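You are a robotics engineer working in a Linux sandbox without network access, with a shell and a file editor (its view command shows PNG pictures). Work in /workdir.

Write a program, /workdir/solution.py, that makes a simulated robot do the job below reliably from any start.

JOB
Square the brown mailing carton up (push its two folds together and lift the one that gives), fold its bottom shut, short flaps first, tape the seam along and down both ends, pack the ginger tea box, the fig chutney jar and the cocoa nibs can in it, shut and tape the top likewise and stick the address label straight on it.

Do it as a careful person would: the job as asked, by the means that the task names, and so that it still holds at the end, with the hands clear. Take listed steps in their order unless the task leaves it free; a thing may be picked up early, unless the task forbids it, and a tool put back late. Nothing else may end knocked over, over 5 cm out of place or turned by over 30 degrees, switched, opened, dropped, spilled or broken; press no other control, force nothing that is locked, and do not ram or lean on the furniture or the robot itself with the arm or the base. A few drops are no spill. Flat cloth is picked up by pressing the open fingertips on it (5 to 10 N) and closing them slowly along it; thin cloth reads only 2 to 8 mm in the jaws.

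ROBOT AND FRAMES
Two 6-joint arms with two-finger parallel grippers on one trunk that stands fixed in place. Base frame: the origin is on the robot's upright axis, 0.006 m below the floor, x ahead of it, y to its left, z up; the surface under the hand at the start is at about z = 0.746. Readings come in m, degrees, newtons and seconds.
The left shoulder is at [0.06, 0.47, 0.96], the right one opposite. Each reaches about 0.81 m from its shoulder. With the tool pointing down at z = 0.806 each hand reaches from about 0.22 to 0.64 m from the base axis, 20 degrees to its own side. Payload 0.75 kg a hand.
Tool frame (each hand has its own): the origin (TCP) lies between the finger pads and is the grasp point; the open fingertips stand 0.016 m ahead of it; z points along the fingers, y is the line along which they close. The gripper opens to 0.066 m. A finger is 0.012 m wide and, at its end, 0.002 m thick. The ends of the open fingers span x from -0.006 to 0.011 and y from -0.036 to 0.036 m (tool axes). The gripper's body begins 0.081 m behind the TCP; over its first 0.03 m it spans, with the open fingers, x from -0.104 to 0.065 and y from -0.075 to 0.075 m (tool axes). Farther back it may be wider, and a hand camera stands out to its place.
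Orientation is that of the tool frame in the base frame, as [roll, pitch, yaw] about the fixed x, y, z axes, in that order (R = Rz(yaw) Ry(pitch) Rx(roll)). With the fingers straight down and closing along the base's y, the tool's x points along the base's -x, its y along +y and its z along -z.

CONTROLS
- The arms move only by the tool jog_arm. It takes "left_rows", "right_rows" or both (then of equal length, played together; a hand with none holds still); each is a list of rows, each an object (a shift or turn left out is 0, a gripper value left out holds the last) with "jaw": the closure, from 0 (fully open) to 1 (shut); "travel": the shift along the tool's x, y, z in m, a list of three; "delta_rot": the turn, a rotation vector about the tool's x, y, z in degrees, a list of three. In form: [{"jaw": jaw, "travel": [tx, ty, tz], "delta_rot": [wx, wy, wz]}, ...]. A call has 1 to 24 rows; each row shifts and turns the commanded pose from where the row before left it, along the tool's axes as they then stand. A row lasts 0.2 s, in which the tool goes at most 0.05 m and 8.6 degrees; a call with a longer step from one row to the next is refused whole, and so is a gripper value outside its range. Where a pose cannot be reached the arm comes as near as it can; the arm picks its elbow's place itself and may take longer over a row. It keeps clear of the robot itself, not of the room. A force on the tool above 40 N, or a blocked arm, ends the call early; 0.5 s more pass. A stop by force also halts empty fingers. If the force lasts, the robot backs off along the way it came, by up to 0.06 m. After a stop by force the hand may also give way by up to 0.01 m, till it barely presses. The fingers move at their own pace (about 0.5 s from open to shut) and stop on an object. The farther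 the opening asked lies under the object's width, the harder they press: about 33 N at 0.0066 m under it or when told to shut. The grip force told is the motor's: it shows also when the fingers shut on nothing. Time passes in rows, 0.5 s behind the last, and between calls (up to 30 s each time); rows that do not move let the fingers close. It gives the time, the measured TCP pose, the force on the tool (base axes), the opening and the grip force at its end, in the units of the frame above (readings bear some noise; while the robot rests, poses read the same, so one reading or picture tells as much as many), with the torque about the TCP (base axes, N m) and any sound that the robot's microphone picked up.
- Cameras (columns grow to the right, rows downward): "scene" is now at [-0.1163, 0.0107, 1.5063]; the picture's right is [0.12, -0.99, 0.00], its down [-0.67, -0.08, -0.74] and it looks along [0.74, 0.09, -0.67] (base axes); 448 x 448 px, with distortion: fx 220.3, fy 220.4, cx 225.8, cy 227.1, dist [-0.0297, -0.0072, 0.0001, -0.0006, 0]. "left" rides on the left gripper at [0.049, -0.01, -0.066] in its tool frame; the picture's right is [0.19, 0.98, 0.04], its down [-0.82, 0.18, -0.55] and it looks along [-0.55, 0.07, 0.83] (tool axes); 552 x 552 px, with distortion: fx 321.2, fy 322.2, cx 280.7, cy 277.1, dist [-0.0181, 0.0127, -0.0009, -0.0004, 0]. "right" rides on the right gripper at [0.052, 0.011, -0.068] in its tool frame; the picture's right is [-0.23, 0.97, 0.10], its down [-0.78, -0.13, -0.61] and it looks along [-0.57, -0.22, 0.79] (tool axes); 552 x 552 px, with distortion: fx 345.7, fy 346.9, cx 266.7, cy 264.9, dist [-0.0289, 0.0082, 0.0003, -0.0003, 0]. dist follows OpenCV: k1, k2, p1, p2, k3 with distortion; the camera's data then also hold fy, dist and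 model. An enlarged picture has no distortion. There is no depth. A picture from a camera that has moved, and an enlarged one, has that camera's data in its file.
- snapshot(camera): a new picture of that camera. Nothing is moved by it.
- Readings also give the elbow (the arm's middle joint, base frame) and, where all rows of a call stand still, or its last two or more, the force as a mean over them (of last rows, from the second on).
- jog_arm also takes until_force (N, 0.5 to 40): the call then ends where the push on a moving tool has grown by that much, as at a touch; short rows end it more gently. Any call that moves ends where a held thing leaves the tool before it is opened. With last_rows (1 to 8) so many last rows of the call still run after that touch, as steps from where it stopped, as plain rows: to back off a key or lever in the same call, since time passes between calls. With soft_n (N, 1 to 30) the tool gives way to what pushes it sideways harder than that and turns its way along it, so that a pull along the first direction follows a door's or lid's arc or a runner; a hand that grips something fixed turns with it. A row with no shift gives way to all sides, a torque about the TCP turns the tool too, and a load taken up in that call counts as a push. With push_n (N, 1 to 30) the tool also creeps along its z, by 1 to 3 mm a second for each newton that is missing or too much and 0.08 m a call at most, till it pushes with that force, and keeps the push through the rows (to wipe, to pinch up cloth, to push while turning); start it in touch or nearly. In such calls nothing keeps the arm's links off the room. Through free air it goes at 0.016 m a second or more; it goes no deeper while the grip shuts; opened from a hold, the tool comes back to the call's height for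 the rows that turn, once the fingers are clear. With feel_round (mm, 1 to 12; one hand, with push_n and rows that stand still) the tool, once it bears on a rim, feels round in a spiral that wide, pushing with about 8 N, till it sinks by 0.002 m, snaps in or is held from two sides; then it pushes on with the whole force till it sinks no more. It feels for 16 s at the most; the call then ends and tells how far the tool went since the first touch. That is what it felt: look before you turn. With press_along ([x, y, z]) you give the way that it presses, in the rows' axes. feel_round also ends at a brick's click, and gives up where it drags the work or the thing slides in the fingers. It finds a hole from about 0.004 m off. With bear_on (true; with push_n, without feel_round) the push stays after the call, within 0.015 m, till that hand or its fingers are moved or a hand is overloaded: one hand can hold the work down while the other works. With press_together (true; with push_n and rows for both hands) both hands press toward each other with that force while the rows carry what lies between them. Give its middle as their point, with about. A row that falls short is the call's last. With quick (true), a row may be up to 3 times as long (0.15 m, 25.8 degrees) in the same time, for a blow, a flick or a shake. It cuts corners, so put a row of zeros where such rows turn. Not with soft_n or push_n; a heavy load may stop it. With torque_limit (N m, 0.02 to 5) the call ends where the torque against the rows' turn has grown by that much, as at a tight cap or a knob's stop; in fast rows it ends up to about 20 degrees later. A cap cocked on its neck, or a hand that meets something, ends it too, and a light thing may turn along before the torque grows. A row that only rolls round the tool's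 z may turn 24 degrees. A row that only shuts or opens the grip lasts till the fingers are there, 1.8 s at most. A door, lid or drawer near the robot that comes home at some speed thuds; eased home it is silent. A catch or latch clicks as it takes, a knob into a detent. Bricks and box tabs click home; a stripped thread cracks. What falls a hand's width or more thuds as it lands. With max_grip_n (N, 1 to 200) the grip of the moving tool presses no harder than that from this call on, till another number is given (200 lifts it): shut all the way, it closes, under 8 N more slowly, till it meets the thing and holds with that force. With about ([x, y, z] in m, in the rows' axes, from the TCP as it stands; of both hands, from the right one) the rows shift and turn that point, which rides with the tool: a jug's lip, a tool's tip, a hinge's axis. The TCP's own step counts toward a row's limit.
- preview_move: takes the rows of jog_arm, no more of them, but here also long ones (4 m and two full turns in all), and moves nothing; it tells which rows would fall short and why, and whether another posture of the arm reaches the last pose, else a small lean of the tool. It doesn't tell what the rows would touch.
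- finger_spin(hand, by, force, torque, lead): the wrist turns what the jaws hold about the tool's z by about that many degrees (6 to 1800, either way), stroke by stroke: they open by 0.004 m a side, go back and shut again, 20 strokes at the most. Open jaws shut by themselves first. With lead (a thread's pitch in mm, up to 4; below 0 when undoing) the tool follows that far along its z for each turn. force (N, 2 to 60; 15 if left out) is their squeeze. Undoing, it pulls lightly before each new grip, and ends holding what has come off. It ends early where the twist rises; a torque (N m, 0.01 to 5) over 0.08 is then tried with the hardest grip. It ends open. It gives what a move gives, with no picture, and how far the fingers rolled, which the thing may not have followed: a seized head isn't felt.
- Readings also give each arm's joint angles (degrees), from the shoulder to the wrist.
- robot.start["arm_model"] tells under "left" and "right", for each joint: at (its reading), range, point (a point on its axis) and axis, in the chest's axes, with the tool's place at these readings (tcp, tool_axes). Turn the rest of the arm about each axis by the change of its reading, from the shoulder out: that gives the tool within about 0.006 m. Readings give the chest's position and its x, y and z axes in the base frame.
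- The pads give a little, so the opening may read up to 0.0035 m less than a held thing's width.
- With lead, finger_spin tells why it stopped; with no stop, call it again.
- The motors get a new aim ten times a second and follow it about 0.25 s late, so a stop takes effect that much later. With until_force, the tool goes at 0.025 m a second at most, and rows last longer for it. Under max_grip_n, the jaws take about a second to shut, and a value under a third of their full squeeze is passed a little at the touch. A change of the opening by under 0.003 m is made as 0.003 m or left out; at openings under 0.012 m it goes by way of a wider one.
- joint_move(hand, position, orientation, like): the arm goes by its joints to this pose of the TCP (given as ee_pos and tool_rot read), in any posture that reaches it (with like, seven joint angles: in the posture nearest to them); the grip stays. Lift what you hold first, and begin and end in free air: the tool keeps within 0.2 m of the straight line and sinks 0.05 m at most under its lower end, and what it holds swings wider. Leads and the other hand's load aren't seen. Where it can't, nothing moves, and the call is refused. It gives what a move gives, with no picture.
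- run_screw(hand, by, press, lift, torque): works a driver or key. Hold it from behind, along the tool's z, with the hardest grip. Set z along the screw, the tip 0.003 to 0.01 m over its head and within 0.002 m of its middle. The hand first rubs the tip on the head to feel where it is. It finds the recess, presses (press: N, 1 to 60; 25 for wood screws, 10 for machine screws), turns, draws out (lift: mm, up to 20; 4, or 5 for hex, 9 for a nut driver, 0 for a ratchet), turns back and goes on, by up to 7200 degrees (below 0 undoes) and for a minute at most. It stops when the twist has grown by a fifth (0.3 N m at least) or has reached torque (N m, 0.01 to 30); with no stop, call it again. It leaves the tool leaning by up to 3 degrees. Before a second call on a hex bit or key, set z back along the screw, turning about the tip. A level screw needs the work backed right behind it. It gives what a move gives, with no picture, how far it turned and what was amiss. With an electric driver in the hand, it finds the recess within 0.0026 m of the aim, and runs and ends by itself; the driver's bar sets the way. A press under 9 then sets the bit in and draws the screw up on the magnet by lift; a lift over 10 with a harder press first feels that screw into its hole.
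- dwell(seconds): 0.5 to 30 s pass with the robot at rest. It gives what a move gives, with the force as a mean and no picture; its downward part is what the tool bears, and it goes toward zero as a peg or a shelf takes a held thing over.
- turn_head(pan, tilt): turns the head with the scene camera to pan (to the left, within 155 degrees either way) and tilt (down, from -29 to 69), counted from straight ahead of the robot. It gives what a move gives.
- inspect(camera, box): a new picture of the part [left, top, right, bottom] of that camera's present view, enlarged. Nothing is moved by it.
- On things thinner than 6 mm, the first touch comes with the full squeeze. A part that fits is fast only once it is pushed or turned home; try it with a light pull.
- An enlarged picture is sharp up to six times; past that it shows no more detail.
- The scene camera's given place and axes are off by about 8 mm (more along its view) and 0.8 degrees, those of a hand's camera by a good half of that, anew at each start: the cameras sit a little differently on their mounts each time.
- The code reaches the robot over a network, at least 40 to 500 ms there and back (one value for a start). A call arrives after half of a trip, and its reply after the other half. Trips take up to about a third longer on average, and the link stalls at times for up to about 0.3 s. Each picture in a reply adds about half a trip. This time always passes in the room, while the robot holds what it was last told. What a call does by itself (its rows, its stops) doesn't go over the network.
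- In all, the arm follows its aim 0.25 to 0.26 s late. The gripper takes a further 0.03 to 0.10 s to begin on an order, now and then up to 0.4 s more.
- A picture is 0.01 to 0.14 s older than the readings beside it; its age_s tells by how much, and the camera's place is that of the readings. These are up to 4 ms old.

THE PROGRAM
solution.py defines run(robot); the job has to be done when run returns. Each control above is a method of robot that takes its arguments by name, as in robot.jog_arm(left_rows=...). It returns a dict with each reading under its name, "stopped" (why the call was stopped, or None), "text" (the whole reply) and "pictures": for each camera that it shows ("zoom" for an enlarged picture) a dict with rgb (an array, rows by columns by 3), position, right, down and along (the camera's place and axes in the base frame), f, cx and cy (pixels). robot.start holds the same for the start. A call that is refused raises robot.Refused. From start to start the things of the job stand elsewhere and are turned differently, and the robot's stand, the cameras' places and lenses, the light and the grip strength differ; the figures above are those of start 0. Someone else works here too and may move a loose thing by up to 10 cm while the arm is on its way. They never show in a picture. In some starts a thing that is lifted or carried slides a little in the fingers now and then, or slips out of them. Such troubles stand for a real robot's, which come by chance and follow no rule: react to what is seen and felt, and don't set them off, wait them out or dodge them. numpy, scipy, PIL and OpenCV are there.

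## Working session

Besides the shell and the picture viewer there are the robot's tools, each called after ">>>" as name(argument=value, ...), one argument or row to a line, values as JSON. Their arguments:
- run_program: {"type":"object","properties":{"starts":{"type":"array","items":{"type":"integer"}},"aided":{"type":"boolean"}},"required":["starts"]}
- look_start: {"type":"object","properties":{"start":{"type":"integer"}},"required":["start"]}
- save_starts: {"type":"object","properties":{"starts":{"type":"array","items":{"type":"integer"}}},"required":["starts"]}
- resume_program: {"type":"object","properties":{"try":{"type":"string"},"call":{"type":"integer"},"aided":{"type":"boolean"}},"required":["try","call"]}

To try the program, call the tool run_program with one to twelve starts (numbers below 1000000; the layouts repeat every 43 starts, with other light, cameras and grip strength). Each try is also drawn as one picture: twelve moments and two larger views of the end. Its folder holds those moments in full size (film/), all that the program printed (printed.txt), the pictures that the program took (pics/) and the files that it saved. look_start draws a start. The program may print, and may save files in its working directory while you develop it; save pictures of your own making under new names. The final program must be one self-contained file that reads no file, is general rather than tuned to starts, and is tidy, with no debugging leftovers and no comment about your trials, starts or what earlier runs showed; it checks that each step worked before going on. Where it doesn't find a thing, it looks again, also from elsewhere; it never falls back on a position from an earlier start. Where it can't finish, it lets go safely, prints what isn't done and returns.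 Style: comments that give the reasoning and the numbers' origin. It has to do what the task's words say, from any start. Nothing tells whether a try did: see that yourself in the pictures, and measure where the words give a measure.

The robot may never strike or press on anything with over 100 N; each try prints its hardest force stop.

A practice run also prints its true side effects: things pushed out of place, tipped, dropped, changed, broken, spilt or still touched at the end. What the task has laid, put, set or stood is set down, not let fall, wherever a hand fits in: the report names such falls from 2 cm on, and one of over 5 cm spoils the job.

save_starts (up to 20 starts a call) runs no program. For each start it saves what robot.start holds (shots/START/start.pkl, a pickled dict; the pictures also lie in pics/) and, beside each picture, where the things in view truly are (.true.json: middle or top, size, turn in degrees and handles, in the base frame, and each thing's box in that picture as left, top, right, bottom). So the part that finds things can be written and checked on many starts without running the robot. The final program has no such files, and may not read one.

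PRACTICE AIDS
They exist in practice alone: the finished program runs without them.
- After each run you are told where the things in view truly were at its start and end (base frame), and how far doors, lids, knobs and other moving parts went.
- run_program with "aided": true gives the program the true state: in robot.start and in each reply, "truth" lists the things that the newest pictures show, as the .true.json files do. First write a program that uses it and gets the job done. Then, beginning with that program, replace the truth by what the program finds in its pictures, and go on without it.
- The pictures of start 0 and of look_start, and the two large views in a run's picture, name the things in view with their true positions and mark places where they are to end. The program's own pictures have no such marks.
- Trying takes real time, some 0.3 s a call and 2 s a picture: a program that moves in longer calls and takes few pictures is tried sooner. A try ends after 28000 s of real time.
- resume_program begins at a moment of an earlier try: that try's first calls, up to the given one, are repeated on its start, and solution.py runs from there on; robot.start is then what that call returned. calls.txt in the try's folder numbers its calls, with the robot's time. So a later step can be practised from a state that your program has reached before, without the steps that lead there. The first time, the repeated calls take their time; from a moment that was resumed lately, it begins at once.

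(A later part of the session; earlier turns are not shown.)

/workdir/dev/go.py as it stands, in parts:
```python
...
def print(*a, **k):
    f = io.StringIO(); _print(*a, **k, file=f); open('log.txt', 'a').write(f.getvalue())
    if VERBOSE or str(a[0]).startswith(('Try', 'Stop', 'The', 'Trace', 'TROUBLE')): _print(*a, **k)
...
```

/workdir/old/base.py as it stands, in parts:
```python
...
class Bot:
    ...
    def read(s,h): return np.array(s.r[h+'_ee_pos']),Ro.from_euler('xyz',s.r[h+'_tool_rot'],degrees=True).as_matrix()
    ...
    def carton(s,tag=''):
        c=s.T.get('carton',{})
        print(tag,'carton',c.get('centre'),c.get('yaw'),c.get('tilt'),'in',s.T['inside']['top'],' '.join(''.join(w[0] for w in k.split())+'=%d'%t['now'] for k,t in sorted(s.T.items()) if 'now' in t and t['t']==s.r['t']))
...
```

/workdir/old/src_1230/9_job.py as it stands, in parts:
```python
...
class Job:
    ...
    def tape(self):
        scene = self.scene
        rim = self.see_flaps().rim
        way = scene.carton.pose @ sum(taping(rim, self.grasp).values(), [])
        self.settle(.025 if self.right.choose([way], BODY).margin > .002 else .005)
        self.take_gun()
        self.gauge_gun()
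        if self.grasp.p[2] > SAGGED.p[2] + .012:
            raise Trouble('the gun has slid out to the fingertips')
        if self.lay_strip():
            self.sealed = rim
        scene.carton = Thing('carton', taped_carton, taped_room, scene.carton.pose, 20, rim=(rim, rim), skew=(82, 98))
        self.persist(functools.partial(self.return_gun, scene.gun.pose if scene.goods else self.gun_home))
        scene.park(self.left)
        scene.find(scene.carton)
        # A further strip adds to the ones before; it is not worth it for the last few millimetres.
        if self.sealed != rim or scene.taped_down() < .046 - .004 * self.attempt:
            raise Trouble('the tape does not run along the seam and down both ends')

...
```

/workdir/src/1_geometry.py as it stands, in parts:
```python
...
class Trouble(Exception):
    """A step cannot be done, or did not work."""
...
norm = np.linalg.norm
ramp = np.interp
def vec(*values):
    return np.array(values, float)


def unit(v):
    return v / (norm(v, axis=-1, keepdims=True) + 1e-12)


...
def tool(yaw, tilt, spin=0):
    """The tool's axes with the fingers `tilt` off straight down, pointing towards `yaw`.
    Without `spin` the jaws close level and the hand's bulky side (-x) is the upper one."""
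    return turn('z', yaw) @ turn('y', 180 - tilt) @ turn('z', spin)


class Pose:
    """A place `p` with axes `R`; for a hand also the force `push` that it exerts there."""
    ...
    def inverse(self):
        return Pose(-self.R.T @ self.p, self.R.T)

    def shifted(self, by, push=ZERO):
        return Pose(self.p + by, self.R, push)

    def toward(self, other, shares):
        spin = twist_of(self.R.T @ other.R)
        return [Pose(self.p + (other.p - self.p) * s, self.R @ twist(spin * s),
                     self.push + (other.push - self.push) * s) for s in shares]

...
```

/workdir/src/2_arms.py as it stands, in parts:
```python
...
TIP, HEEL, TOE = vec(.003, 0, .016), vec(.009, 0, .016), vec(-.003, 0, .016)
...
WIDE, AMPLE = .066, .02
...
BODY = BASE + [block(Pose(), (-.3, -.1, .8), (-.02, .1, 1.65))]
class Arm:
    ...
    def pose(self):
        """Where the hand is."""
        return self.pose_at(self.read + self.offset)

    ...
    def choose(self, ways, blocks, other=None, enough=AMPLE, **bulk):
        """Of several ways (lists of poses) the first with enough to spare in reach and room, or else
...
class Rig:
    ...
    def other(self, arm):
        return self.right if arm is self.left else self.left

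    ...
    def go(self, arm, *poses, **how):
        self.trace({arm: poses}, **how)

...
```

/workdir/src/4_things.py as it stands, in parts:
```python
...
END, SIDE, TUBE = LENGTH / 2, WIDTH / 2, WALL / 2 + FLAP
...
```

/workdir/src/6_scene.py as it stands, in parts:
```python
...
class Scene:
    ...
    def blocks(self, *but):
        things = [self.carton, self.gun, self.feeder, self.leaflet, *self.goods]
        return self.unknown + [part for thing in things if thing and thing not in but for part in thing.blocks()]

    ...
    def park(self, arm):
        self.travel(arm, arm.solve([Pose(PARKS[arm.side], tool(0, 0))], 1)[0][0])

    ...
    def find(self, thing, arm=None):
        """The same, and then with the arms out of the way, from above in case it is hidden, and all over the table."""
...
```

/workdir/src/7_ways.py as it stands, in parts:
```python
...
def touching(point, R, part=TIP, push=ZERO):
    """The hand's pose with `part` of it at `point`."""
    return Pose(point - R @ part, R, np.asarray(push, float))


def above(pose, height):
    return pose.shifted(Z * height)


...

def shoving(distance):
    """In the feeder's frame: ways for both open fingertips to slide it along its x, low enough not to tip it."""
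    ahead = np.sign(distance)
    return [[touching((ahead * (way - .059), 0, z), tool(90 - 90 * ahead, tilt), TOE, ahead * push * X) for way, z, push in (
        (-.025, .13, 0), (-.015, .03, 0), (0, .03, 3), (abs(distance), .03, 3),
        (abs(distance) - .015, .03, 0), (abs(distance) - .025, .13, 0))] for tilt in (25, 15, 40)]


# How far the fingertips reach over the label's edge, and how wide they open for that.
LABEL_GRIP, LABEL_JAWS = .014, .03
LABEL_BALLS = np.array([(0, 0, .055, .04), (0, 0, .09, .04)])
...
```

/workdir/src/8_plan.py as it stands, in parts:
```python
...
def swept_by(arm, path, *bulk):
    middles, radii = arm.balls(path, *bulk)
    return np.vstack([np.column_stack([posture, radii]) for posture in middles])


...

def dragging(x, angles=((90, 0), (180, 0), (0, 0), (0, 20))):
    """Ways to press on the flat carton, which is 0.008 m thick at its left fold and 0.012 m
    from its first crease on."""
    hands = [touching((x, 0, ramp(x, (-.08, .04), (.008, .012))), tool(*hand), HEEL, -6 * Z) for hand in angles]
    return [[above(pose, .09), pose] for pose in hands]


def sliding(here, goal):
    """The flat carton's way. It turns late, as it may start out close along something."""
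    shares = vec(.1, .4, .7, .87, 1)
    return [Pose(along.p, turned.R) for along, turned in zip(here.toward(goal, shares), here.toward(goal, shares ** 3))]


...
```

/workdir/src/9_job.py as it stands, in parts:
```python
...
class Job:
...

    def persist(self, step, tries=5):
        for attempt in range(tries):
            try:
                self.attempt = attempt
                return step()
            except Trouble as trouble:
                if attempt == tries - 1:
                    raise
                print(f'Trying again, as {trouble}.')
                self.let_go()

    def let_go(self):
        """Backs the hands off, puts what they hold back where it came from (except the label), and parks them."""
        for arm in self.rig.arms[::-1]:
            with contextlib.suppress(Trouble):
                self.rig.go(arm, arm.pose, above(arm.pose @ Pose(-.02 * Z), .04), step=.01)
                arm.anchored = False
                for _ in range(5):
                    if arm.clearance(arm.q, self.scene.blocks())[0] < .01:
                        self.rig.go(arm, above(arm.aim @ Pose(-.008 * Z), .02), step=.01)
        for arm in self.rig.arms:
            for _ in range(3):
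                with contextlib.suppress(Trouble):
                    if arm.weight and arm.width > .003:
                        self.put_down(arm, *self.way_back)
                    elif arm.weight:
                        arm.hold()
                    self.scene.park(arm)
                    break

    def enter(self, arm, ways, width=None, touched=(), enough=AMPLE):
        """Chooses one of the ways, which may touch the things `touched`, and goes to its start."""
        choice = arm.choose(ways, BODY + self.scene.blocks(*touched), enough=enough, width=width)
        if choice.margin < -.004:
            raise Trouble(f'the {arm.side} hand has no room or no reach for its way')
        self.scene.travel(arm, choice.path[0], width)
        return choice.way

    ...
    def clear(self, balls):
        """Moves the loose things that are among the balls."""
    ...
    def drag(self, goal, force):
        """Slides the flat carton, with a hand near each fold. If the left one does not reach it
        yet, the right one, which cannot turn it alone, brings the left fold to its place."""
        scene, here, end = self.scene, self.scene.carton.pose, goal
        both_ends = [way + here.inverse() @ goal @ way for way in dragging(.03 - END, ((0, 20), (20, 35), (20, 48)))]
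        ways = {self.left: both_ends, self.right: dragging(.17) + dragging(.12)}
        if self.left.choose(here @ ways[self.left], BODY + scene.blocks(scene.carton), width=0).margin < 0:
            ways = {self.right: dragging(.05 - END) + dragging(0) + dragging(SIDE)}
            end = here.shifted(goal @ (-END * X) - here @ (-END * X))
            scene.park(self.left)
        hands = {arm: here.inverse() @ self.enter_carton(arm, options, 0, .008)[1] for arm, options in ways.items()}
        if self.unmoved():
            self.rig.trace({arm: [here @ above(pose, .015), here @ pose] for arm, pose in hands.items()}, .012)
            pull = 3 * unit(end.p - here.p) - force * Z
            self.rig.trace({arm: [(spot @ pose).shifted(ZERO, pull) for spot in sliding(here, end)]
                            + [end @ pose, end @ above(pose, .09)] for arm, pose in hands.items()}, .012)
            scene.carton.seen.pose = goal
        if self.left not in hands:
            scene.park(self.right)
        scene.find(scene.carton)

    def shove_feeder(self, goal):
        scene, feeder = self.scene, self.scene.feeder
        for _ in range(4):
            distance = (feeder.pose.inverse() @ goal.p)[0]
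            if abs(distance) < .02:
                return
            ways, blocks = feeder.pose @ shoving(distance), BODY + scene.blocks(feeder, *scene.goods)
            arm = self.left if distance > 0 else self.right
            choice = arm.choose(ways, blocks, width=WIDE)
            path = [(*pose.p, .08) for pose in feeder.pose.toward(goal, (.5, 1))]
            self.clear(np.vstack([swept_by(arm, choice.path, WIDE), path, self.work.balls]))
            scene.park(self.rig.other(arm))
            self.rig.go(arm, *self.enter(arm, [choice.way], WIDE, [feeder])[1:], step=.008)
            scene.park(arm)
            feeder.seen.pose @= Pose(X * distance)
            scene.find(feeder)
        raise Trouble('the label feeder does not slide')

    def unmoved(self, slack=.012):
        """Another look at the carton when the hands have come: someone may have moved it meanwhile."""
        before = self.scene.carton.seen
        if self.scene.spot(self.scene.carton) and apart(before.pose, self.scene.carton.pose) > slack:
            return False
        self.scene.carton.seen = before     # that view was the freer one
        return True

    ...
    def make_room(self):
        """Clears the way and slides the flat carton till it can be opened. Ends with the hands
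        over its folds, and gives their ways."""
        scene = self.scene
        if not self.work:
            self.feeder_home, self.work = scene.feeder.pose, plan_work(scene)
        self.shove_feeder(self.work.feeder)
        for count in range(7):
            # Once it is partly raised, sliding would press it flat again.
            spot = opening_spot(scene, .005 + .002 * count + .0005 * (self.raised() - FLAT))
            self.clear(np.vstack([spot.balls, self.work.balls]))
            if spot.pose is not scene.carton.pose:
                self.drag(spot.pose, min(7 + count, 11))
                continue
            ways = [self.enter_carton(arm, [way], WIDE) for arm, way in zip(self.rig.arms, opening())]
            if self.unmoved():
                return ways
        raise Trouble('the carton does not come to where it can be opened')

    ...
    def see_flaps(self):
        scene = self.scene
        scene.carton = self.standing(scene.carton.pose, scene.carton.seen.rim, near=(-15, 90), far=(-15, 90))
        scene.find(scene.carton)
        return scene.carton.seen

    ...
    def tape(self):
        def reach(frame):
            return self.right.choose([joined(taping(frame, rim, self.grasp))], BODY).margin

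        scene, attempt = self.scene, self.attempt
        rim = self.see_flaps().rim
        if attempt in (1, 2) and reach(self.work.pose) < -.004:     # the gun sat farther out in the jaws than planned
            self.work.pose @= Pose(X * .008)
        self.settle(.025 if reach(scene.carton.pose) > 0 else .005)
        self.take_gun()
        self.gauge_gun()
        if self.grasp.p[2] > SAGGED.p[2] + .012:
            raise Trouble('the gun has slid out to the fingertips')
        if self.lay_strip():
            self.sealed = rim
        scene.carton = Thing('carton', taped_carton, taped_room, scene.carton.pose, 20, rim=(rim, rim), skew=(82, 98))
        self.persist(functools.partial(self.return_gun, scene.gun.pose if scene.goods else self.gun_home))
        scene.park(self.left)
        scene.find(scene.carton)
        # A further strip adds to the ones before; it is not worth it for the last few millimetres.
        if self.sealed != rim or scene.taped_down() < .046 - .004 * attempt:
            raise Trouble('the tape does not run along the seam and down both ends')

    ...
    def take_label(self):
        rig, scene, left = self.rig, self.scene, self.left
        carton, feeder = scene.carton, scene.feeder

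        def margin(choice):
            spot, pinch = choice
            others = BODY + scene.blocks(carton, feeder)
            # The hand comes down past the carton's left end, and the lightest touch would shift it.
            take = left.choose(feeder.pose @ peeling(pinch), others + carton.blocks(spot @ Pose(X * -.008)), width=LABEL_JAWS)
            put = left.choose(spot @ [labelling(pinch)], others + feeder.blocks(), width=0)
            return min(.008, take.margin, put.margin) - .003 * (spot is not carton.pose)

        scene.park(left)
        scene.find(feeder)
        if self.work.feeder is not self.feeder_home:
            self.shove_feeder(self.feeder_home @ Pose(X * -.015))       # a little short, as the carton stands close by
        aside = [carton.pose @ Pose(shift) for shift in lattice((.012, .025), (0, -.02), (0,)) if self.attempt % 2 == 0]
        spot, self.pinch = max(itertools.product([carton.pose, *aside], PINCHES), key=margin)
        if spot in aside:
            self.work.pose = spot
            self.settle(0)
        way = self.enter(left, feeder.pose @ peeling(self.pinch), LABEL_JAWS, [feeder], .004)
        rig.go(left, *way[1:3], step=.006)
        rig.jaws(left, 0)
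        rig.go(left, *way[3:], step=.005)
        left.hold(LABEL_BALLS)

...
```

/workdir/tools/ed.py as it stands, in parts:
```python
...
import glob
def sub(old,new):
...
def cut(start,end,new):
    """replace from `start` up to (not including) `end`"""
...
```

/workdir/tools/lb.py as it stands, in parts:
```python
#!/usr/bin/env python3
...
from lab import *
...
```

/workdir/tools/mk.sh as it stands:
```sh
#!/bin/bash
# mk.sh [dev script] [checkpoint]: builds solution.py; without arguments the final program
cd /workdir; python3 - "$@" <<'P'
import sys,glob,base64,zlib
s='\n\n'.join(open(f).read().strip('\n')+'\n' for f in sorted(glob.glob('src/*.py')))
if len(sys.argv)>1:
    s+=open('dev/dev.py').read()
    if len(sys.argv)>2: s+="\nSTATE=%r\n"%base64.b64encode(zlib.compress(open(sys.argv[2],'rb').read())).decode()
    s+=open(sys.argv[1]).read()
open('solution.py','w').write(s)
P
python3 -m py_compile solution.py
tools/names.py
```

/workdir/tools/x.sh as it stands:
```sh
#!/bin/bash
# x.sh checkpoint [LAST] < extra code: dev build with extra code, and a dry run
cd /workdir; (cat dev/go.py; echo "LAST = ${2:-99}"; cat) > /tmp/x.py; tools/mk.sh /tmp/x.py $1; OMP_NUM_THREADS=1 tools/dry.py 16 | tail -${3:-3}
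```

View /tmp/m.png

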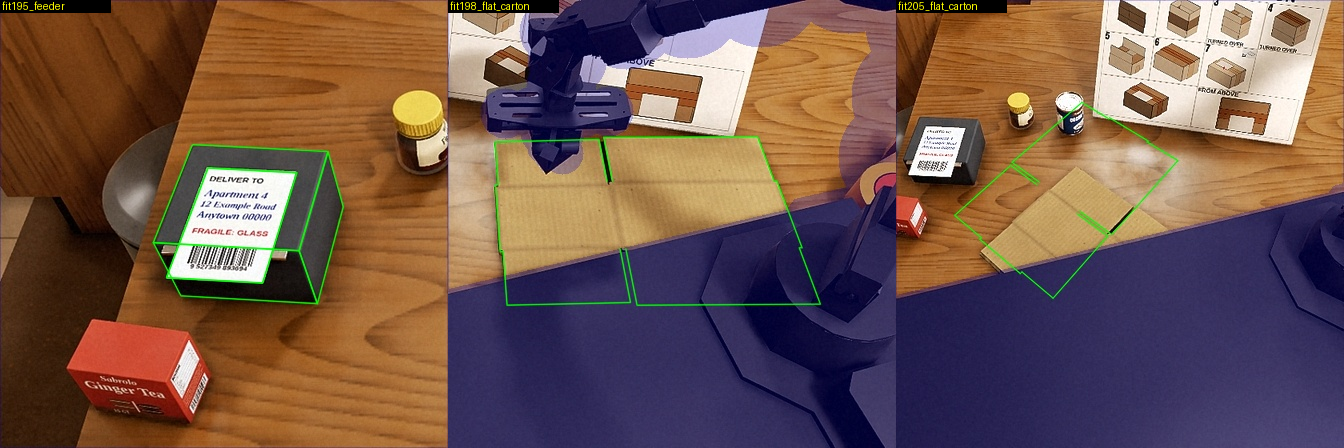

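```bash
cd /workdir; cat > /tmp/e.py <<'E'
exec(open('/workdir/tools/ed.py').read())
cut('''def shoving(distance):''','''# How far the fingertips reach over''','''def shoving(distance):
    """In the feeder's frame: ways for both open fingertips to slide it along its x. They push low,
    so that it does not tip, and a little upwards, so that they do not wedge it on the table."""
    ahead = np.sign(distance)
    return [[touching((ahead * (way - .059), 0, z), tool(90 - 90 * ahead, tilt), TOE, push * vec(ahead, 0, .4))
             for way, z, push in ((-.025, .13, 0), (-.015, .03, 0), (0, .03, 0), (0, .03, 8), (abs(distance), .03, 8),
                                  (abs(distance) - .015, .03, 0), (abs(distance) - .025, .13, 0))] for tilt in (45, 30, 15)]


''')
sub('''yet, the right one, which cannot turn it alone, brings the left fold to its place."""''','''yet, the right one brings the left fold nearer, by 0.08 m at a time, as it cannot steer alone."""''')
sub('''            end = here.shifted(goal @ (-END * X) - here @ (-END * X))
''','''            move = goal @ (-END * X) - here @ (-END * X)
            end = here.shifted(unit(move) * min(.08, norm(move)))
''')
sub("            scene.carton.seen.pose = goal\n","            scene.carton.seen.pose = end\n")
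sub("        for count in range(7):\n","        for count in range(9):\n")
E
python /tmp/e.py; sed -n 38,46p src/1_geometry.py; echo "" | tools/x.sh runs/116_start25/ck01_83.pkl 99 30 | cut -c1-150
```

```text
def vec(*values):
    return np.array(values, float)


def unit(v):
    return v / (norm(v, axis=-1, keepdims=True) + 1e-12)


def sin(angle):
  379 gauge: roller moved [0 0 0] lean 36 | grip None true h[342 140  66] slope -11 side 39 roller [ 299  143 -114] wall [-108  147]
  379 enter left 0.020 #1 [-60.  42.  66. -63.  34.  77.] ['lay_strip', 'enter_carton']
  381 enter right 0.013 #0 [  38.  -36.  136.  -50.   44. -133.] ['<lambda>', 'lay_strip']
  386 rolled [93  3 83] harder 0 h[298 180  23] slope 0 side 40 roller [ 363  176 -115] wall [-108  147] w22.0
  389 rolled [ 51  -5 115] harder 0 h[358 209  15] slope 4 side 40 roller [ 378  172 -117] wall [-108  147] w22.0
  391 rolled [ 13  -5 113] harder 0 h[371 242  13] slope 4 side 40 roller [ 382  172 -117] wall [-108  147] w22.0
  392 enter left 0.010 #3 [-48.  56.  61. -91.  55.  43.] ['lay_strip', 'enter_carton']
  397 rolled [-25  -5 111] harder 0 h[395 269  10] slope 6 side 40 roller [ 390  173 -115] wall [-108  147] w22.0
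  399 rolled [-62  -8 107] harder 0 h[427 292   4] slope 8 side 40 roller [ 400  172 -113] wall [-108  147] w22.0
  401 rolled [-99  -8 103] harder 0 h[462 311   1] slope 10 side 40 roller [ 409  173 -110] wall [-108  147] w22.0
  403 rolled [-135   -8  100] harder 0 h[496 330  -1] slope 12 side 40 roller [ 415  173 -107] wall [-108  147] w22.0
      at h[634 107  38] slope 19 side 40 roller [464 166 -82] wall [-108  147]
  409 felt 9.0
      at h[621 125  39] slope 19 side 40 roller [464 165 -82] wall [-108  147]
  411 felt 9.0
      at h[612 140  39] slope 19 side 40 roller [465 165 -82] wall [-108  147]
  413 felt 9.0
  416 enter right 0.020 #0 [ -30.  -20.  121. -122.  -64.  -60.] ['g', 'gauge_gun']
  419 gauge: roller moved [0 0 0] lean 36 | grip None true h[349 135  67] slope -10 side 39 roller [ 301  145 -114] wall [-108  147]
  419 enter right 0.009 #0 [-105.   -3.  146. -138.  -48.   55.] ['lay_gun', 'put_down']
  427 taped down 0.020
== 12 stick the label on n=427 t=914
  430 enter left 0.020 #0 [-14.  40.  77. -47.  74. 111.] ['take_label', 'shove_feeder']
  435 enter left 0.010 #0 [-79.  34. 107.  98.  56. 132.] ['label', 'take_label']
  442 enter left 0.012 #0 [ -67.   41.   72. -100.   12.   14.] ['label', 'enter_carton']
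  448 look feeder q0.00 (0.436 -0.025 -107) moved [0 0]  err [-125 -169] -37 
  448 enter right 0.020 #0 [ 15. -11. 124.  16.  66. -92.] ['label', 'enter_carton']
  460 look label q1.00 (0.300 -0.233 -80) moved [0 0]  true [0.537, 0.135, 0.812] -70.0 [0.811, 0.813]
The end
== dry 16: 377 calls, 42 pics, sim 1041 s, cpu 24 s
```

```bash
cd /workdir; echo "VERBOSE=False" | tools/x.sh runs/116_start25/ck01_83.pkl 99 2 | cut -c1-150
```

```text
The end
== dry 16: 377 calls, 42 pics, sim 1041 s, cpu 22 s
```

>>> resume_program(
  try="116_start25",
  call=83,
  aided=true,
)

```text
start 25: the program ran to its end; ended at 502 s after 117 calls; force stops 2, the hardest at 40 N; side effects: none; picture: runs/117_start25/film.png
truly, at the start (base frame, m): brown mailing carton middle [0.276, -0.325, 0.747], turned -104.0 degrees; ginger tea box middle [0.218, -0.007, 0.777], turned -91.0 degrees; brown mailing carton inside top [0.233, -0.314, 0.823], turned -104.0 degrees; fig chutney jar middle [0.271, -0.036, 0.778], turned -108.0 degrees; cocoa nibs can middle [0.319, 0.062, 0.784], turned -81.0 degrees; address label middle [0.406, -0.034, 0.82], turned -107.0 degrees; label feeder middle [0.431, -0.042, 0.782], turned -107.0 degrees; carton leaflet middle [0.526, -0.43, 0.878], turned -115.0 degrees; brown mailing carton left bottom flap middle [0.203, -0.27, 0.753], turned to 0.0 degrees (shut 90.0, open 0.0); brown mailing carton left wall middle [0.285, -0.291, 0.753], turned to 2.0 degrees (shut 90.0, open 0.0); brown mailing carton left top flap middle [0.367, -0.312, 0.753], turned to 0.0 degrees (shut 90.0, open 0.0); brown mailing carton front top flap middle [0.362, -0.347, 0.747], turned to 0.0 degrees (shut 90.0, open 0.0); brown mailing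 carton back top flap middle [0.325, -0.492, 0.756], turned to 0.0 degrees (shut 90.0, open 0.0); brown mailing carton back wall middle [0.239, -0.47, 0.756], turned to 178.0 degrees (shut 90.0, open 0.0); brown mailing carton back bottom flap middle [0.153, -0.448, 0.756], turned to 0.0 degrees (shut 90.0, open 0.0)
truly, at the end (base frame, m): brown mailing carton middle [0.269, -0.242, 0.747], turned -116.0 degrees; ginger tea box middle [0.356, 0.201, 0.777], turned 67.0 degrees; brown mailing carton inside top [0.229, -0.223, 0.823], turned -116.0 degrees; fig chutney jar middle [0.579, -0.047, 0.778], turned -8.0 degrees; cocoa nibs can middle [0.516, -0.146, 0.784], turned -46.0 degrees; address label middle [0.457, 0.124, 0.82], turned -108.0 degrees; brown mailing carton left wall middle [0.284, -0.211, 0.753], turned to 2.0 degrees (shut 90.0, open 0.0); brown mailing carton left bottom flap middle [0.208, -0.173, 0.753], turned to 0.0 degrees (shut 90.0, open 0.0); brown mailing carton left top flap middle [0.361, -0.248, 0.753], turned to 0.0 degrees (shut 90.0, open 0.0); brown mailing carton front top flap middle [0.349, -0.282, 0.747], turned to 0.0 degrees (shut 90.0, open 0.0); brown mailing carton back wall middle [0.203, -0.377, 0.756], turned to 178.0 degrees (shut 90.0, open 0.0); brown mailing carton back top flap middle [0.282, -0.416, 0.756], turned to 0.0 degrees (shut 90.0, open 0.0); brown mailing carton right top flap middle [0.263, -0.446, 0.749], turned to -0.0 degrees (shut 90.0, open 0.0); red tape gun middle [0.139, -0.701, 0.774], turned -12.0 degrees; carton leaflet middle [0.526, -0.43, 0.878], turned -115.0 degrees; label feeder middle [0.482, 0.116, 0.782], turned -108.0 degrees
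truly, parts that move: brown mailing carton left bottom flap turns from 90 (shut) to 0 (open) degrees: 0 at the start, 0 to 0 on the way, 0 at the end; brown mailing carton left wall turns from 90 (shut) to 0 (open) degrees: 2 at the start, 2 to 2 on the way, 2 at the end; brown mailing carton left top flap turns from 90 (shut) to 0 (open) degrees: 0 at the start, 0 to 0 on the way, 0 at the end; brown mailing carton front top flap turns from 90 (shut) to 0 (open) degrees: 0 at the start, 0 to 0 on the way, 0 at the end; brown mailing carton back top flap turns from 90 (shut) to 0 (open) degrees: 0 at the start, 0 to 0 on the way, 0 at the end; brown mailing carton back wall turns from 90 (shut) to 0 (open) degrees: 178 at the start, 178 to 178 on the way, 178 at the end; brown mailing carton back bottom flap turns from 90 (shut) to 0 (open) degrees: 0 at the start, 0 to 0 on the way, 0 at the end; brown mailing carton front bottom flap turns from 90 (shut) to 0 (open) degrees: 0 at the start, 0 to 0 on the way, 0 at the end
TROUBLE n=141 square_up make_room shove_feeder trace _logged_play play: a move was stopped: stopped in row 9 (right hand): the force on the tool passed its limit at 40 N (the readings are from after the stop); the commanded pose is now the measured one
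Trying again, as a move was stopped: stopped in row 9 (right hand): the force on the tool passed its limit at 40 N (the readings are from after the stop); the commanded pose is now the measured one.
TROUBLE n=154 square_up make_room shove_feeder trace _logged_play play: a move was stopped: stopped in row 16 (right hand): the force on the tool passed its limit at 40 N (the readings are from after the stop); the commanded pose is now the measured one
Trying again, as a move was stopped: stopped in row 16 (right hand): the force on the tool passed its limit at 40 N (the readings are from after the stop); the commanded pose is now the measured one.
TROUBLE n=182 square_up make_room drag enter_carton enter: the right hand has no room or no reach for its way
Trying again, as the right hand has no room or no reach for its way.
TROUBLE n=191 square_up make_room drag enter_carton enter: the right hand has no room or no reach for its way
Trying again, as the right hand has no room or no reach for its way.
TROUBLE n=200 square_up make_room drag enter_carton enter: the right hand has no room or no reach for its way
Stopped in 1 square the carton up
```

```bash
cd /workdir; grep -v "^Trying\|TXT\|true tilt" runs/117_start25/log.txt | tail -28 | cut -c1-150; cp runs/116_start25/ck01_83.pkl runs/117_start25/;  tools/lb.py 117_start25 138 168 r
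```

```text
  129 grip right off [ 2  1 -1] width 43.0
  131 enter right 0.009 #48 [40. 43. 58. -0. 55.  0.] ['carry', 'put_down']
  137 look jar(hand) q0.93 (0.578 -0.044 40) moved [-2 -4] width=0.0525 height=0.0657 err [-1  3] 0 [0.052, 0.052, 0.066]
TROUBLE n=141 square_up make_room shove_feeder trace _logged_play play: a move was stopped: stopped in row 9 (right hand): the force on the tool passe
  150 look flat_carton q0.86 (0.279 -0.323 -104) moved [0 0] 
TROUBLE n=154 square_up make_room shove_feeder trace _logged_play play: a move was stopped: stopped in row 16 (right hand): the force on the tool pass
  163 look flat_carton q0.85 (0.279 -0.323 -104) moved [0 0] 
  171 look feeder q0.88 (0.481 0.118 -109) moved [-1 -4]  err [0 2] -1 
  spot (0.309 -0.128 -90) 0.001 [] 0s
  174 look flat_carton q0.84 (0.279 -0.323 -104) moved [0 0] 
  178 look flat_carton q0.50 (0.269 -0.247 -112) moved [-11  -3] 
  179 look flat_carton q0.83 (0.271 -0.241 -115) moved [-10   2] 
  180 look flat_carton q0.85 (0.270 -0.241 -116) moved [0 0] 
  spot (0.310 -0.106 -90) 0.003 [] 0s
  180 enter left 0.005 #1 [-64.  58.  41. -23.  53.  41.] ['drag', 'enter_carton']
  182 enter right -0.004 #6 [ 36. -17. 149.  -0.  48. 152.] ['drag', 'enter_carton']
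TROUBLE n=182 square_up make_room drag enter_carton enter: the right hand has no room or no reach for its way
  189 look flat_carton q0.85 (0.271 -0.241 -116) moved [1 0] 
  spot (0.311 -0.106 -90) 0.002 [] 0s
  189 enter left 0.005 #2 [-62.  51.  60. -47.  35.  65.] ['drag', 'enter_carton']
  191 enter right -0.004 #5 [ 38. -14. 146.  -0.  48. -26.] ['drag', 'enter_carton']
TROUBLE n=191 square_up make_room drag enter_carton enter: the right hand has no room or no reach for its way
  198 look flat_carton q0.85 (0.271 -0.241 -116) moved [-1  0] 
  spot (0.311 -0.106 -90) 0.003 [] 0s
  198 enter left 0.005 #1 [-64.  58.  41. -23.  52.  41.] ['drag', 'enter_carton']
  200 enter right -0.004 #5 [ 39. -14. 146.  -0.  48. -26.] ['drag', 'enter_carton']
TROUBLE n=200 square_up make_room drag enter_carton enter: the right hand has no room or no reach for its way
Stopped in 1 square the carton up
139 r [  34   17  116   70   28 -100] [ 405 -124  870] off [ 1 -1 -1] P [0 0 0] F [10  7 -5]
141 r [  42   44   91   76   21 -100] [451 -13 768] off [0 0 0] P [0 0 0] F [ 3  5 -1]
142 r [ 42  35  94  65  23 -89] [447 -27 822] off [1 1 8] P [0 0 0] F [10 10 -7]
143 r [ 41  31  95  58  25 -82] [445 -32 848] off [ 2  1 10] P [0 0 0] F [10  9 -8]
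149 r [-44 -19 105  -1  94 -45] [ 247 -650 1064] off [-1  0  1] P [0 0 0] F [ 8 -7  4]
152 r [ 34  17 116  70  28 -99] [ 405 -124  870] off [1 0 1] P [0 0 0] F [1 1 5]
154 r [ 45  52  74  55  22 -75] [472  40 767] off [0 0 0] P [0 0 0] F [ 5  6 -2]
155 r [ 45  42  79  49  24 -70] [468  26 821] off [ 2  0 12] P [0 0 0] F [11 11 -6]
156 r [ 44  39  80  45  26 -66] [466  21 847] off [ 2  1 13] P [0 0 0] F [11 11 -7]
162 r [-44 -18 105  -1  94 -45] [ 247 -650 1064] off [ 0 -1  0] P [0 0 0] F [1 0 4]
165 r [  34   17  116   71   28 -100] [ 405 -124  870] off [1 0 0] P [0 0 0] F [3 1 5]
168 r [ 46  39  77  39  29 -57] [456  38 870] off [ 0 -2 -5] P [0 0 0] F [-2  0 -8]
```

```bash
cd /workdir; cat > /tmp/e.py <<'E'
exec(open('/workdir/tools/ed.py').read())
cut('''def dragging(x, angles''','''def sliding(''','''def dragging(xs, ys, angles=((90, 0), (180, 0), (0, 0), (0, 20))):
    """Ways to press on the flat carton, which is 0.008 m thick at its left fold and 0.012 m
    from its first crease on."""
    hands = [touching((x, y, ramp(x, (-.08, .04), (.008, .012))), tool(*hand), HEEL, -6 * Z)
             for y, x, hand in itertools.product(ys, xs, angles)]
    return [[above(pose, .09), pose] for pose in hands]


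''')
cut('''        both_ends = [way''','''            move = goal @''','''        ways = {self.left: dragging([.03 - END], [0], ((0, 20), (20, 35), (20, 48), (10, 58))),
                self.right: dragging((.17, .12), (0, .04, .1))}
        ways = {arm: [way + here.inverse() @ goal @ way for way in options] for arm, options in ways.items()}
        if self.left.choose(here @ ways[self.left], BODY + scene.blocks(scene.carton), width=0).margin < 0:
            ways = {self.right: dragging((.05 - END, 0, SIDE), [0])}
''')
cut('''    def persist(self''','''    def let_go''','''    def persist(self, step, tries=5):
        outer = self.attempt
        for attempt in range(tries):
            try:
                self.attempt = attempt
                return step()
            except Trouble as trouble:
                if attempt == tries - 1:
                    raise
                print(f'Trying again, as {trouble}.')
                self.let_go()
            finally:
                self.attempt = outer

''')
cut('''    def shove_feeder(self''','''    def unmoved(''','''    def shove_feeder(self, goal):
        """It is so heavy that the robot's force limit may end a push early."""
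        scene, feeder = self.scene, self.scene.feeder
        for _ in range(4):
            scene.find(feeder)
            distance = (feeder.pose.inverse() @ goal.p)[0]
            if abs(distance) < .02:
                return
            arm = self.left if distance > 0 else self.right
            choice = arm.choose(feeder.pose @ shoving(distance), BODY + scene.blocks(feeder, *scene.goods), width=WIDE)
            path = [(*pose.p, .08) for pose in feeder.pose.toward(goal, (.5, 1))]
            self.clear(np.vstack([swept_by(arm, choice.path, WIDE), path, self.work.balls]))
            scene.park(self.rig.other(arm))
            self.rig.go(arm, *self.enter(arm, [choice.way], WIDE, [feeder])[1:], step=.004)
            scene.park(arm)
            feeder.seen.pose @= Pose(X * distance)
        raise Trouble('the label feeder does not slide')

''')
sub('''        self.shove_feeder(self.work.feeder)
''','''        if self.work.feeder is not self.feeder_home:
            self.persist(lambda: self.shove_feeder(self.work.feeder))
''')
sub('''        scene.find(feeder)
        if self.work.feeder is not self.feeder_home:
            self.shove_feeder(self.feeder_home @ Pose(X * -.015))       # a little short, as the carton stands close by
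''','''        if self.work.feeder is not self.feeder_home:    # back, but a little short, as the carton stands close by
            self.persist(lambda: self.shove_feeder(self.feeder_home @ Pose(X * -.015)))
        scene.find(feeder)
''')
sub("push * vec(ahead, 0, .4))","push * vec(ahead, 0, .7))")
sub("(0, .03, 8), (abs(distance), .03, 8)","(0, .03, 12), (abs(distance), .03, 12)")
sub('''        scene, attempt = self.scene, self.attempt
        rim = self.see_flaps().rim
        if attempt in''','''        scene, rim = self.scene, self.see_flaps().rim
        if self.attempt in''')
sub(".046 - .004 * attempt",".046 - .004 * self.attempt")
E
python /tmp/e.py; echo "VERBOSE=False" | tools/x.sh runs/116_start25/ck01_83.pkl 99 2 | cut -c1-150; grep "spot\|drag" /tmp/dry/16/log.txt | tail -6
```

```text
The end
== dry 16: 381 calls, 42 pics, sim 1065 s, cpu 22 s
  spot (0.320 -0.230 -80) 0.004 ['gin', 'coc', 'fig'] 5s
  spot (0.309 -0.128 -90) 0.001 [] 0s
  spot (0.310 -0.123 -90) 0.003 [] 0s
  163 enter left 0.010 #1 [-67.  53.  51. -15.  44.  25.] ['drag', 'enter_carton']
  165 enter right 0.010 #4 [ 28. -10. 143.  -0.  47.  42.] ['drag', 'enter_carton']
  spot (0.310 -0.123 -90) 0.003 [] 0s
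```

>>> resume_program(
  try="116_start25",
  call=83,
  aided=true,
)

```text
start 25: the program ran to its end; ended at 1360 s after 447 calls; force stops 0; side effects: none; picture: runs/118_start25/film.png
truly, at the start (base frame, m): brown mailing carton middle [0.276, -0.325, 0.747], turned -104.0 degrees; ginger tea box middle [0.218, -0.007, 0.777], turned -91.0 degrees; brown mailing carton inside top [0.233, -0.314, 0.823], turned -104.0 degrees; fig chutney jar middle [0.271, -0.036, 0.778], turned -108.0 degrees; cocoa nibs can middle [0.319, 0.062, 0.784], turned -81.0 degrees; address label middle [0.406, -0.034, 0.82], turned -107.0 degrees; label feeder middle [0.431, -0.042, 0.782], turned -107.0 degrees; carton leaflet middle [0.526, -0.43, 0.878], turned -115.0 degrees; brown mailing carton left bottom flap middle [0.203, -0.27, 0.753], turned to 0.0 degrees (shut 90.0, open 0.0); brown mailing carton left wall middle [0.285, -0.291, 0.753], turned to 2.0 degrees (shut 90.0, open 0.0); brown mailing carton left top flap middle [0.367, -0.312, 0.753], turned to 0.0 degrees (shut 90.0, open 0.0); brown mailing carton front top flap middle [0.362, -0.347, 0.747], turned to 0.0 degrees (shut 90.0, open 0.0); brown mailing carton back top flap middle [0.325, -0.492, 0.756], turned to 0.0 degrees (shut 90.0, open 0.0); brown mailing carton back wall middle [0.239, -0.47, 0.756], turned to 178.0 degrees (shut 90.0, open 0.0); brown mailing carton back bottom flap middle [0.153, -0.448, 0.756], turned to 0.0 degrees (shut 90.0, open 0.0)
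truly, at the end (base frame, m): brown mailing carton middle [0.396, -0.204, 0.797], turned -77.0 degrees; address label middle [0.302, -0.226, 0.85], turned -164.0 degrees; red tape gun middle [0.142, -0.699, 0.774], turned -12.0 degrees; carton leaflet middle [0.526, -0.43, 0.878], turned -115.0 degrees; brown mailing carton right top flap middle [0.338, -0.295, 0.844], turned to 89.9 degrees (shut 90.0, open 0.0); brown mailing carton right wall middle [0.347, -0.332, 0.797], turned to 88.9 degrees (shut 90.0, open 0.0)
truly, parts that move: brown mailing carton left bottom flap turns from 90 (shut) to 0 (open) degrees: 0 at the start, 0 to 91.5 on the way, 89.7 at the end; brown mailing carton left wall turns from 90 (shut) to 0 (open) degrees: 2 at the start, 2 to 129.4 on the way, 88.9 at the end; brown mailing carton left top flap turns from 90 (shut) to 0 (open) degrees: 0 at the start, 0 to 90 on the way, 89.9 at the end; brown mailing carton front top flap turns from 90 (shut) to 0 (open) degrees: 0 at the start, 0 to 90.3 on the way, 90.2 at the end; brown mailing carton back top flap turns from 90 (shut) to 0 (open) degrees: 0 at the start, 0 to 90.3 on the way, 90.2 at the end; brown mailing carton back wall turns from 90 (shut) to 0 (open) degrees: 178 at the start, 50.6 to 178 on the way, 91.1 at the end; brown mailing carton back bottom flap turns from 90 (shut) to 0 (open) degrees: 0 at the start, 0 to 90.3 on the way, 90.1 at the end; brown mailing carton right top flap turns from 90 (shut) to 0 (open) degrees: -0 at the start, -0 to 103.6 on the way, 89.9 at the end
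The end
```

```bash
cd /workdir; grep "look feeder\|spot\|enter\|taped down\|look label\|==" runs/118_start25/log.txt | cut -c1-130; ls runs/118_start25/film | tail -1
```

```text
== 1 square the carton up n=83 t=205
  spot (0.309 -0.129 -90) 0.001 ['gin', 'coc', 'fig'] 0s
  spot (0.320 -0.230 -80) 0.004 ['gin', 'coc', 'fig'] 5s
  85 look feeder q0.87 (0.432 -0.040 -108) moved [0 0]  err [1 2] -1 
  94 enter right 0.008 #0 [36. 30. 76. -0. 64.  0.] ['carry', 'put_down']
  132 enter right 0.010 #48 [40. 43. 58. -0. 55.  0.] ['carry', 'put_down']
  148 look feeder q0.87 (0.485 0.130 -110) moved [2 8]  err [-1  2] -1 
  spot (0.309 -0.129 -90) 0.001 [] 0s
  spot (0.315 -0.109 -90) -0.000 [] 0s
  155 enter left 0.009 #1 [-67.  53.  52. -12.  43.  20.] ['drag', 'enter_carton']
  157 enter right 0.011 #0 [ 16. -13. 146.  -0.  47.  27.] ['drag', 'enter_carton']
  spot (0.317 -0.093 -90) 0.001 ['gin'] 0s
  186 enter right -0.003 #4 [-29. -32. 152.   0.  49.  -0.] ['carry', 'put_down']
  spot (0.318 -0.093 -89) 0.001 [] 0s
  198 enter left 0.001 #0 [-54.  27.  99. -26.  36.  54.] ['make_room', 'enter_carton']
== 2 stand it up n=210 t=550
  211 enter right 0.006 #2 [  4.  10. 145. -85. -76.  -5.] ['stand_up', 'roll']
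== 3 fold the bottom shut n=219 t=574
== 4 tape the bottom n=242 t=644
  257 enter right 0.009 #0 [  36.  -35.  121.  -36.   49. -154.] ['tape', 'lay_strip']
  303 enter right 0.009 #0 [-104.   -4.  146. -141.  -47.   59.] ['lay_gun', 'put_down']
  313 taped down 0.060
== 5 lay the carton down n=313 t=794
  313 enter left 0.004 #3 [ -57.   30.  111.   33.  -55. -111.] ['lay_down', 'roll']
  315 enter right -0.004 #2 [ -14.   22.  115. -115.  -98.    9.] ['lay_down', 'roll']
== 6 set it upright n=324 t=822
  325 enter right 0.006 #2 [ -21.   23.  128. -117.  -92.   -5.] ['set_upright', 'roll']
== 7 pack the ginger tea box n=333 t=842
== 8 pack the cocoa nibs can n=352 t=901
== 9 pack the fig chutney jar n=367 t=931
  382 enter right 0.011 #1 [ -13.   -9.  132.    5.   70. -162.] ['pick', 'hover']
== 10 fold the top shut n=397 t=996
== 11 tape the top n=420 t=1064
  435 enter right 0.003 #0 [  39.  -34.  134.  -47.   45. -137.] ['tape', 'lay_strip']
  446 enter left 0.009 #2 [-49.  56.  61. -92.  54.  42.] ['lay_strip', 'enter_carton']
  491 taped down 0.060
== 12 stick the label on n=491 t=1224
  493 look feeder q0.86 (0.485 0.130 -110) moved [0 0]  err [-1  2] -1 
  502 look feeder q0.85 (0.433 -0.024 -110) moved [ 3 -1]  err [1 3] 0 
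  503 look feeder q0.84 (0.433 -0.025 -110) moved [0 0]  err [0 2] 0 
  516 look feeder q0.33 (0.432 -0.024 -109) moved [-1  1]  err [121 237] 55 
  530 look label q0.95 (0.304 -0.225 -74) moved [1 0]  true [0.302, -0.226, 0.85] -164.0 [0.85, 0.85]
11_1360s.png
```

View /workdir/runs/118_start25/film.png

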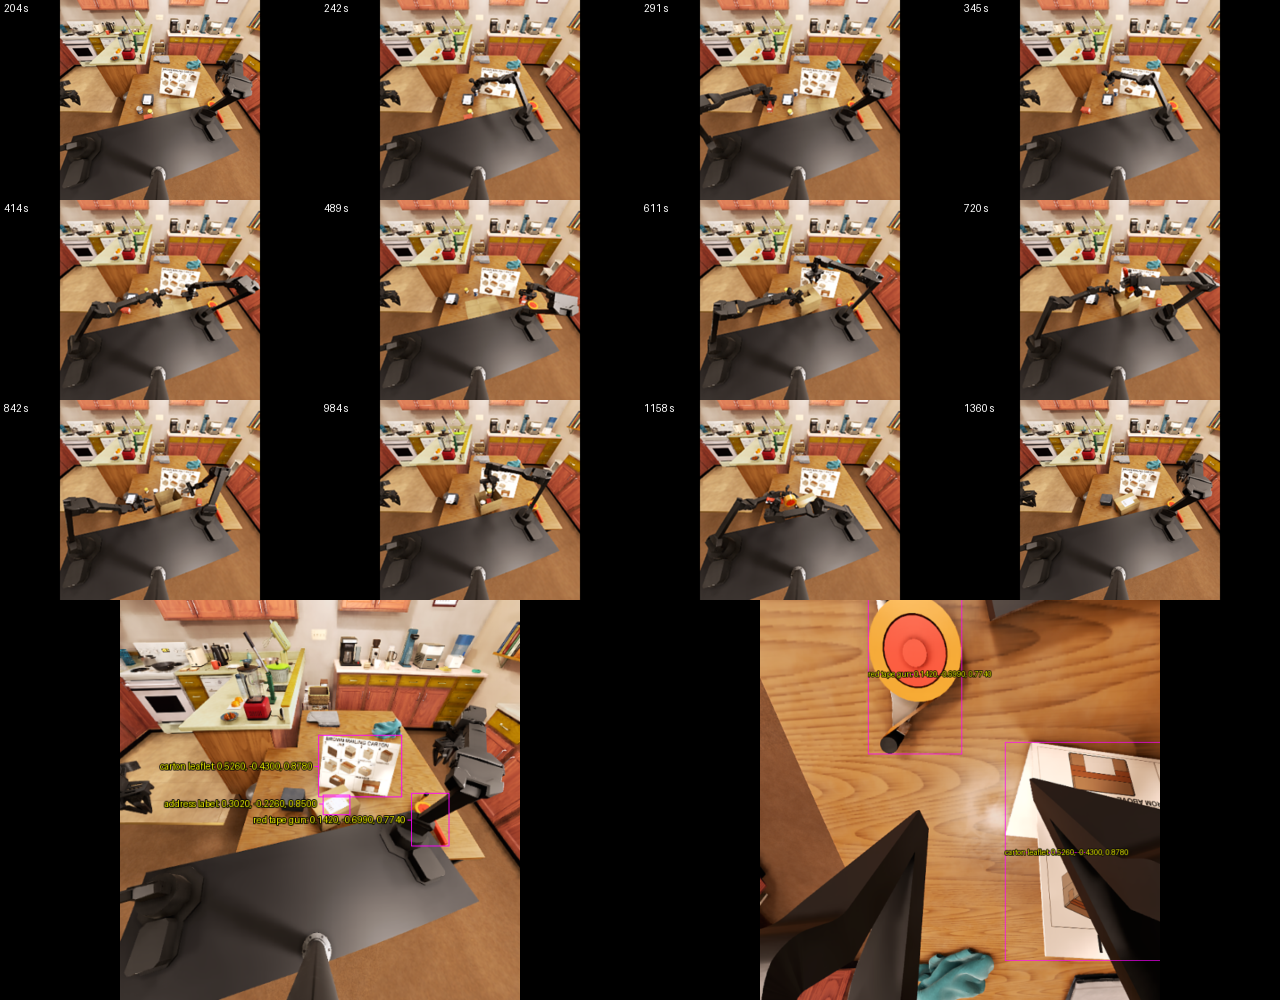

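```bash
cd /workdir; ls -d runs/*/ | wc -l; for f in $(grep -l "== -1" runs/*/log.txt | sort -t/ -k2 -n); do echo -n "$(echo $f | cut -d/ -f2 | sed 's/_start/:/')$(tail -1 $f | grep -q 'The end' || echo '!') "; done; echo; grep "TROUBLE.*\(left the tool\|slipped\|slid out\)" runs/*/log.txt | sed 's/trace _logged_play play: a move was stopped: stopped//; s/; the commanded.*//; s/log.txt:TROUBLE//; s/: the held thing left the tool//' | sort -t/ -k2 -n | cut -c6-140
```

```text
223
111:173 111:181 111:182 111:184 111:185 111:186 111:187 111:188 111:190 111:191! 113:216 113:219 113:221 113:222! 113:223 113:225 113:228 113:231 113:233 113:234 114:20 114:21 114:22 114:23 114:24 114:25! 114:26 114:27 114:28 114:29 116:22 116:25! 
077_start2/ n=96 square_up make_room clear bring pick  in row 4 (right hand)
077_start3/ n=107 square_up make_room clear bring pick  in row 4 (right hand)
077_start4/ n=84 square_up make_room clear bring pick  in row 4 (left hand)
092_start97/ n=70 square_up make_room clear take_gun  in row 10 (right hand)
103_start89/ n=89 square_up make_room clear bring pick  in row 5 (left hand)
103_start97/ n=107 square_up make_room clear bring pick  in row 7 (right hand)
108_start133/ n=88 square_up make_room clear bring pick  in row 9 (left hand)
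108_start146/ n=280 pack pick  in row 5 (right hand)
110_start174/ n=171 square_up make_room clear bring put_down: the cocoa nibs can has slipped out of the hand
110_start174/ n=187 square_up make_room clear bring put_down: the cocoa nibs can has slipped out of the hand
110_start174/ n=203 square_up make_room clear bring put_down: the cocoa nibs can has slipped out of the hand
110_start174/ n=219 square_up make_room clear bring put_down: the cocoa nibs can has slipped out of the hand
110_start174/ n=235 square_up make_room clear bring put_down: the cocoa nibs can has slipped out of the hand
110_start175/ n=107 square_up make_room clear bring put_down: the ginger tea box has slipped out of the hand
110_start178/ n=194 tape: the gun has slid out to the fingertips
110_start178/ n=221 tape: the gun has slid out to the fingertips
110_start178/ n=291 tape: the gun has slid out to the fingertips
110_start178/ n=319 tape: the gun has slid out to the fingertips
111_start182/ n=183 tape: the gun has slid out to the fingertips
111_start187/ n=290 pack bring pick  in row 8 (left hand)
114_start21/ n=262 pack bring pick  in row 7 (left hand)
114_start27/ n=340 pack bring pick  in row 8 (left hand)
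```

```bash
cd /workdir; for f in $(ls runs/{10[3-9],11[0-3]}_*/log.txt); do if ! tail -1 $f | grep -q 'The end'; then echo "$(echo $f | cut -d/ -f2): $(grep TROUBLE $f | head -1 | sed 's/trace _logged_play play: a move was stopped: stopped//' | cut -c9-110) ... $(grep TROUBLE $f | tail -1 | sed 's/trace _logged_play play: a move was stopped: stopped//'| cut -c9-100)"; fi; done; ls -d runs/{10[3-9],11[0-3]}_* | cut -d/ -f2 | cut -d_ -f1 | uniq -c | tr '\n' ' '; grep -B6 -A6 -m1 TROUBLE runs/113_start222/log.txt | cut -c1-170
```

```text
103_start103: n=231 pack bring bring pick trace _logged_play play: an arm could not follow its way ... n=251 pack bring: no hand can take the ginger tea box
103_start105: n=100 square_up make_room clear bring pick grip: the jaws did not close on the ginger tea box ... n=144 square_up make_room clear bring pick grip: the jaws did not close on the ginger tea bo
103_start86:  ... 
103_start92: n=391 label take_label enter: the left hand has no room or no reach for its way ... n=416 label take_label enter: the left hand has no room or no reach for its way
103_start94: n=433 tape: the tape has not run in one piece ... n=636 tape: the tape has not run in one piece
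103_start99: n=270 pack pick  in row 15 (right hand): the force on the tool passed its limit at 40 N (the readings  ... n=340 pack bring pick grip: the jaws did not close on the ginger tea box
104_start105:  ... 
105_start137: n=247 tape: the tape does not run along the seam and down both ends ... n=438 tape: the tape does not run along the seam and down both ends
105_start146: n=221 pack bring: no hand can take the ginger tea box ... n=241 pack bring: no hand can take the ginger tea box
106_start137: n=286 tape: the tape does not run along the seam and down both ends ... n=286 tape: the tape does not run along the seam and down both ends
108_start131: n=173 tape lay_strip enter: the right hand has no room or no reach for its way ... n=448 pack find: the fig chutney jar is not to be seen as it should be
108_start132: n=84 survey locate: the leaflet is nowhere to be seen ... n=436 survey locate: the leaflet is nowhere to be seen
108_start133: n=88 square_up make_room clear bring pick  in row 9 (left hand): the held thing left the tool; the com ... n=216 square_up make_room clear bring pick hover find: the fig chutney jar is not to be seen
108_start134: n=304 pack find: the cocoa nibs can is not to be seen as it should be ... n=420 pack find: the cocoa nibs can is not to be seen as it should be
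108_start136: n=168 tape lay_strip enter: the right hand has no room or no reach for its way ... n=400 pack find: the ginger tea box is not to be seen as it should be
110_start174: n=87 survey locate: the tape gun is nowhere to be seen ... n=235 square_up make_room clear bring put_down: the cocoa nibs can has slipped out of the ha
110_start178: n=194 tape: the gun has slid out to the fingertips ... n=319 tape: the gun has slid out to the fingertips
111_start191: n=228 tape lay_strip enter: the right hand has no room or no reach for its way ... n=357 tape lay_strip enter: the right hand has no room or no reach for its way
113_start222: n=348 tape persist return_gun find: the tape gun is not to be seen as it should be ... n=483 tape take_gun hover find: the tape gun is not to be seen as it should be
     12 103       1 104      10 105       1 106       1 107      10 108       1 109      10 110      10 111       1 112      10 113   337 look tape_gun q0.40 (0.370 -0.617 72) moved [  9 -25]  err [-128   61] -22 
  338 look tape_gun q0.29 (0.672 -0.084 -93) moved [ 16 -23]  err [174 594] -7 
  339 look tape_gun q0.30 (0.625 -0.060 -94) moved [-15   0]  err [127 618] -8 
  341 look tape_gun(hand) q0.43 (0.453 -0.671 49) moved [ 92 -80]  err [-45   7] -45 
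  344 look tape_gun(hand) q0.46 (0.618 -0.167 133) moved [ -37 -106]  err [120 511] 39 
  347 look tape_gun(hand) q0.44 (0.605 -0.158 138) moved [-35 -99]  err [107 520] 44 
TROUBLE n=348 tape persist return_gun find: the tape gun is not to be seen as it should be
Trying again, as the tape gun is not to be seen as it should be.
  355 look standing_carton q0.70 (0.349 -0.210 -74) moved [-4  1] skew=90.2 near=2.68 far=67.3
        true tilt 90 yaw -74.0 mid [ 0.353 -0.212  0.873] rbf=90 rw=90
  359 look standing_carton q0.70 (0.349 -0.209 -74) moved [0 0] skew=90.2 near=2.75 far=67.4
        true tilt 90 yaw -74.0 mid [ 0.353 -0.212  0.873] bbf=90 btf=0 bw=90 fbf=90 ftf=1 lbf=90 ltf=-0 lw=90 rbf=90 rw=90
  365 look standing_carton q0.71 (0.352 -0.221 -77) moved [0 2] skew=90 near=2.64 far=66.9
```

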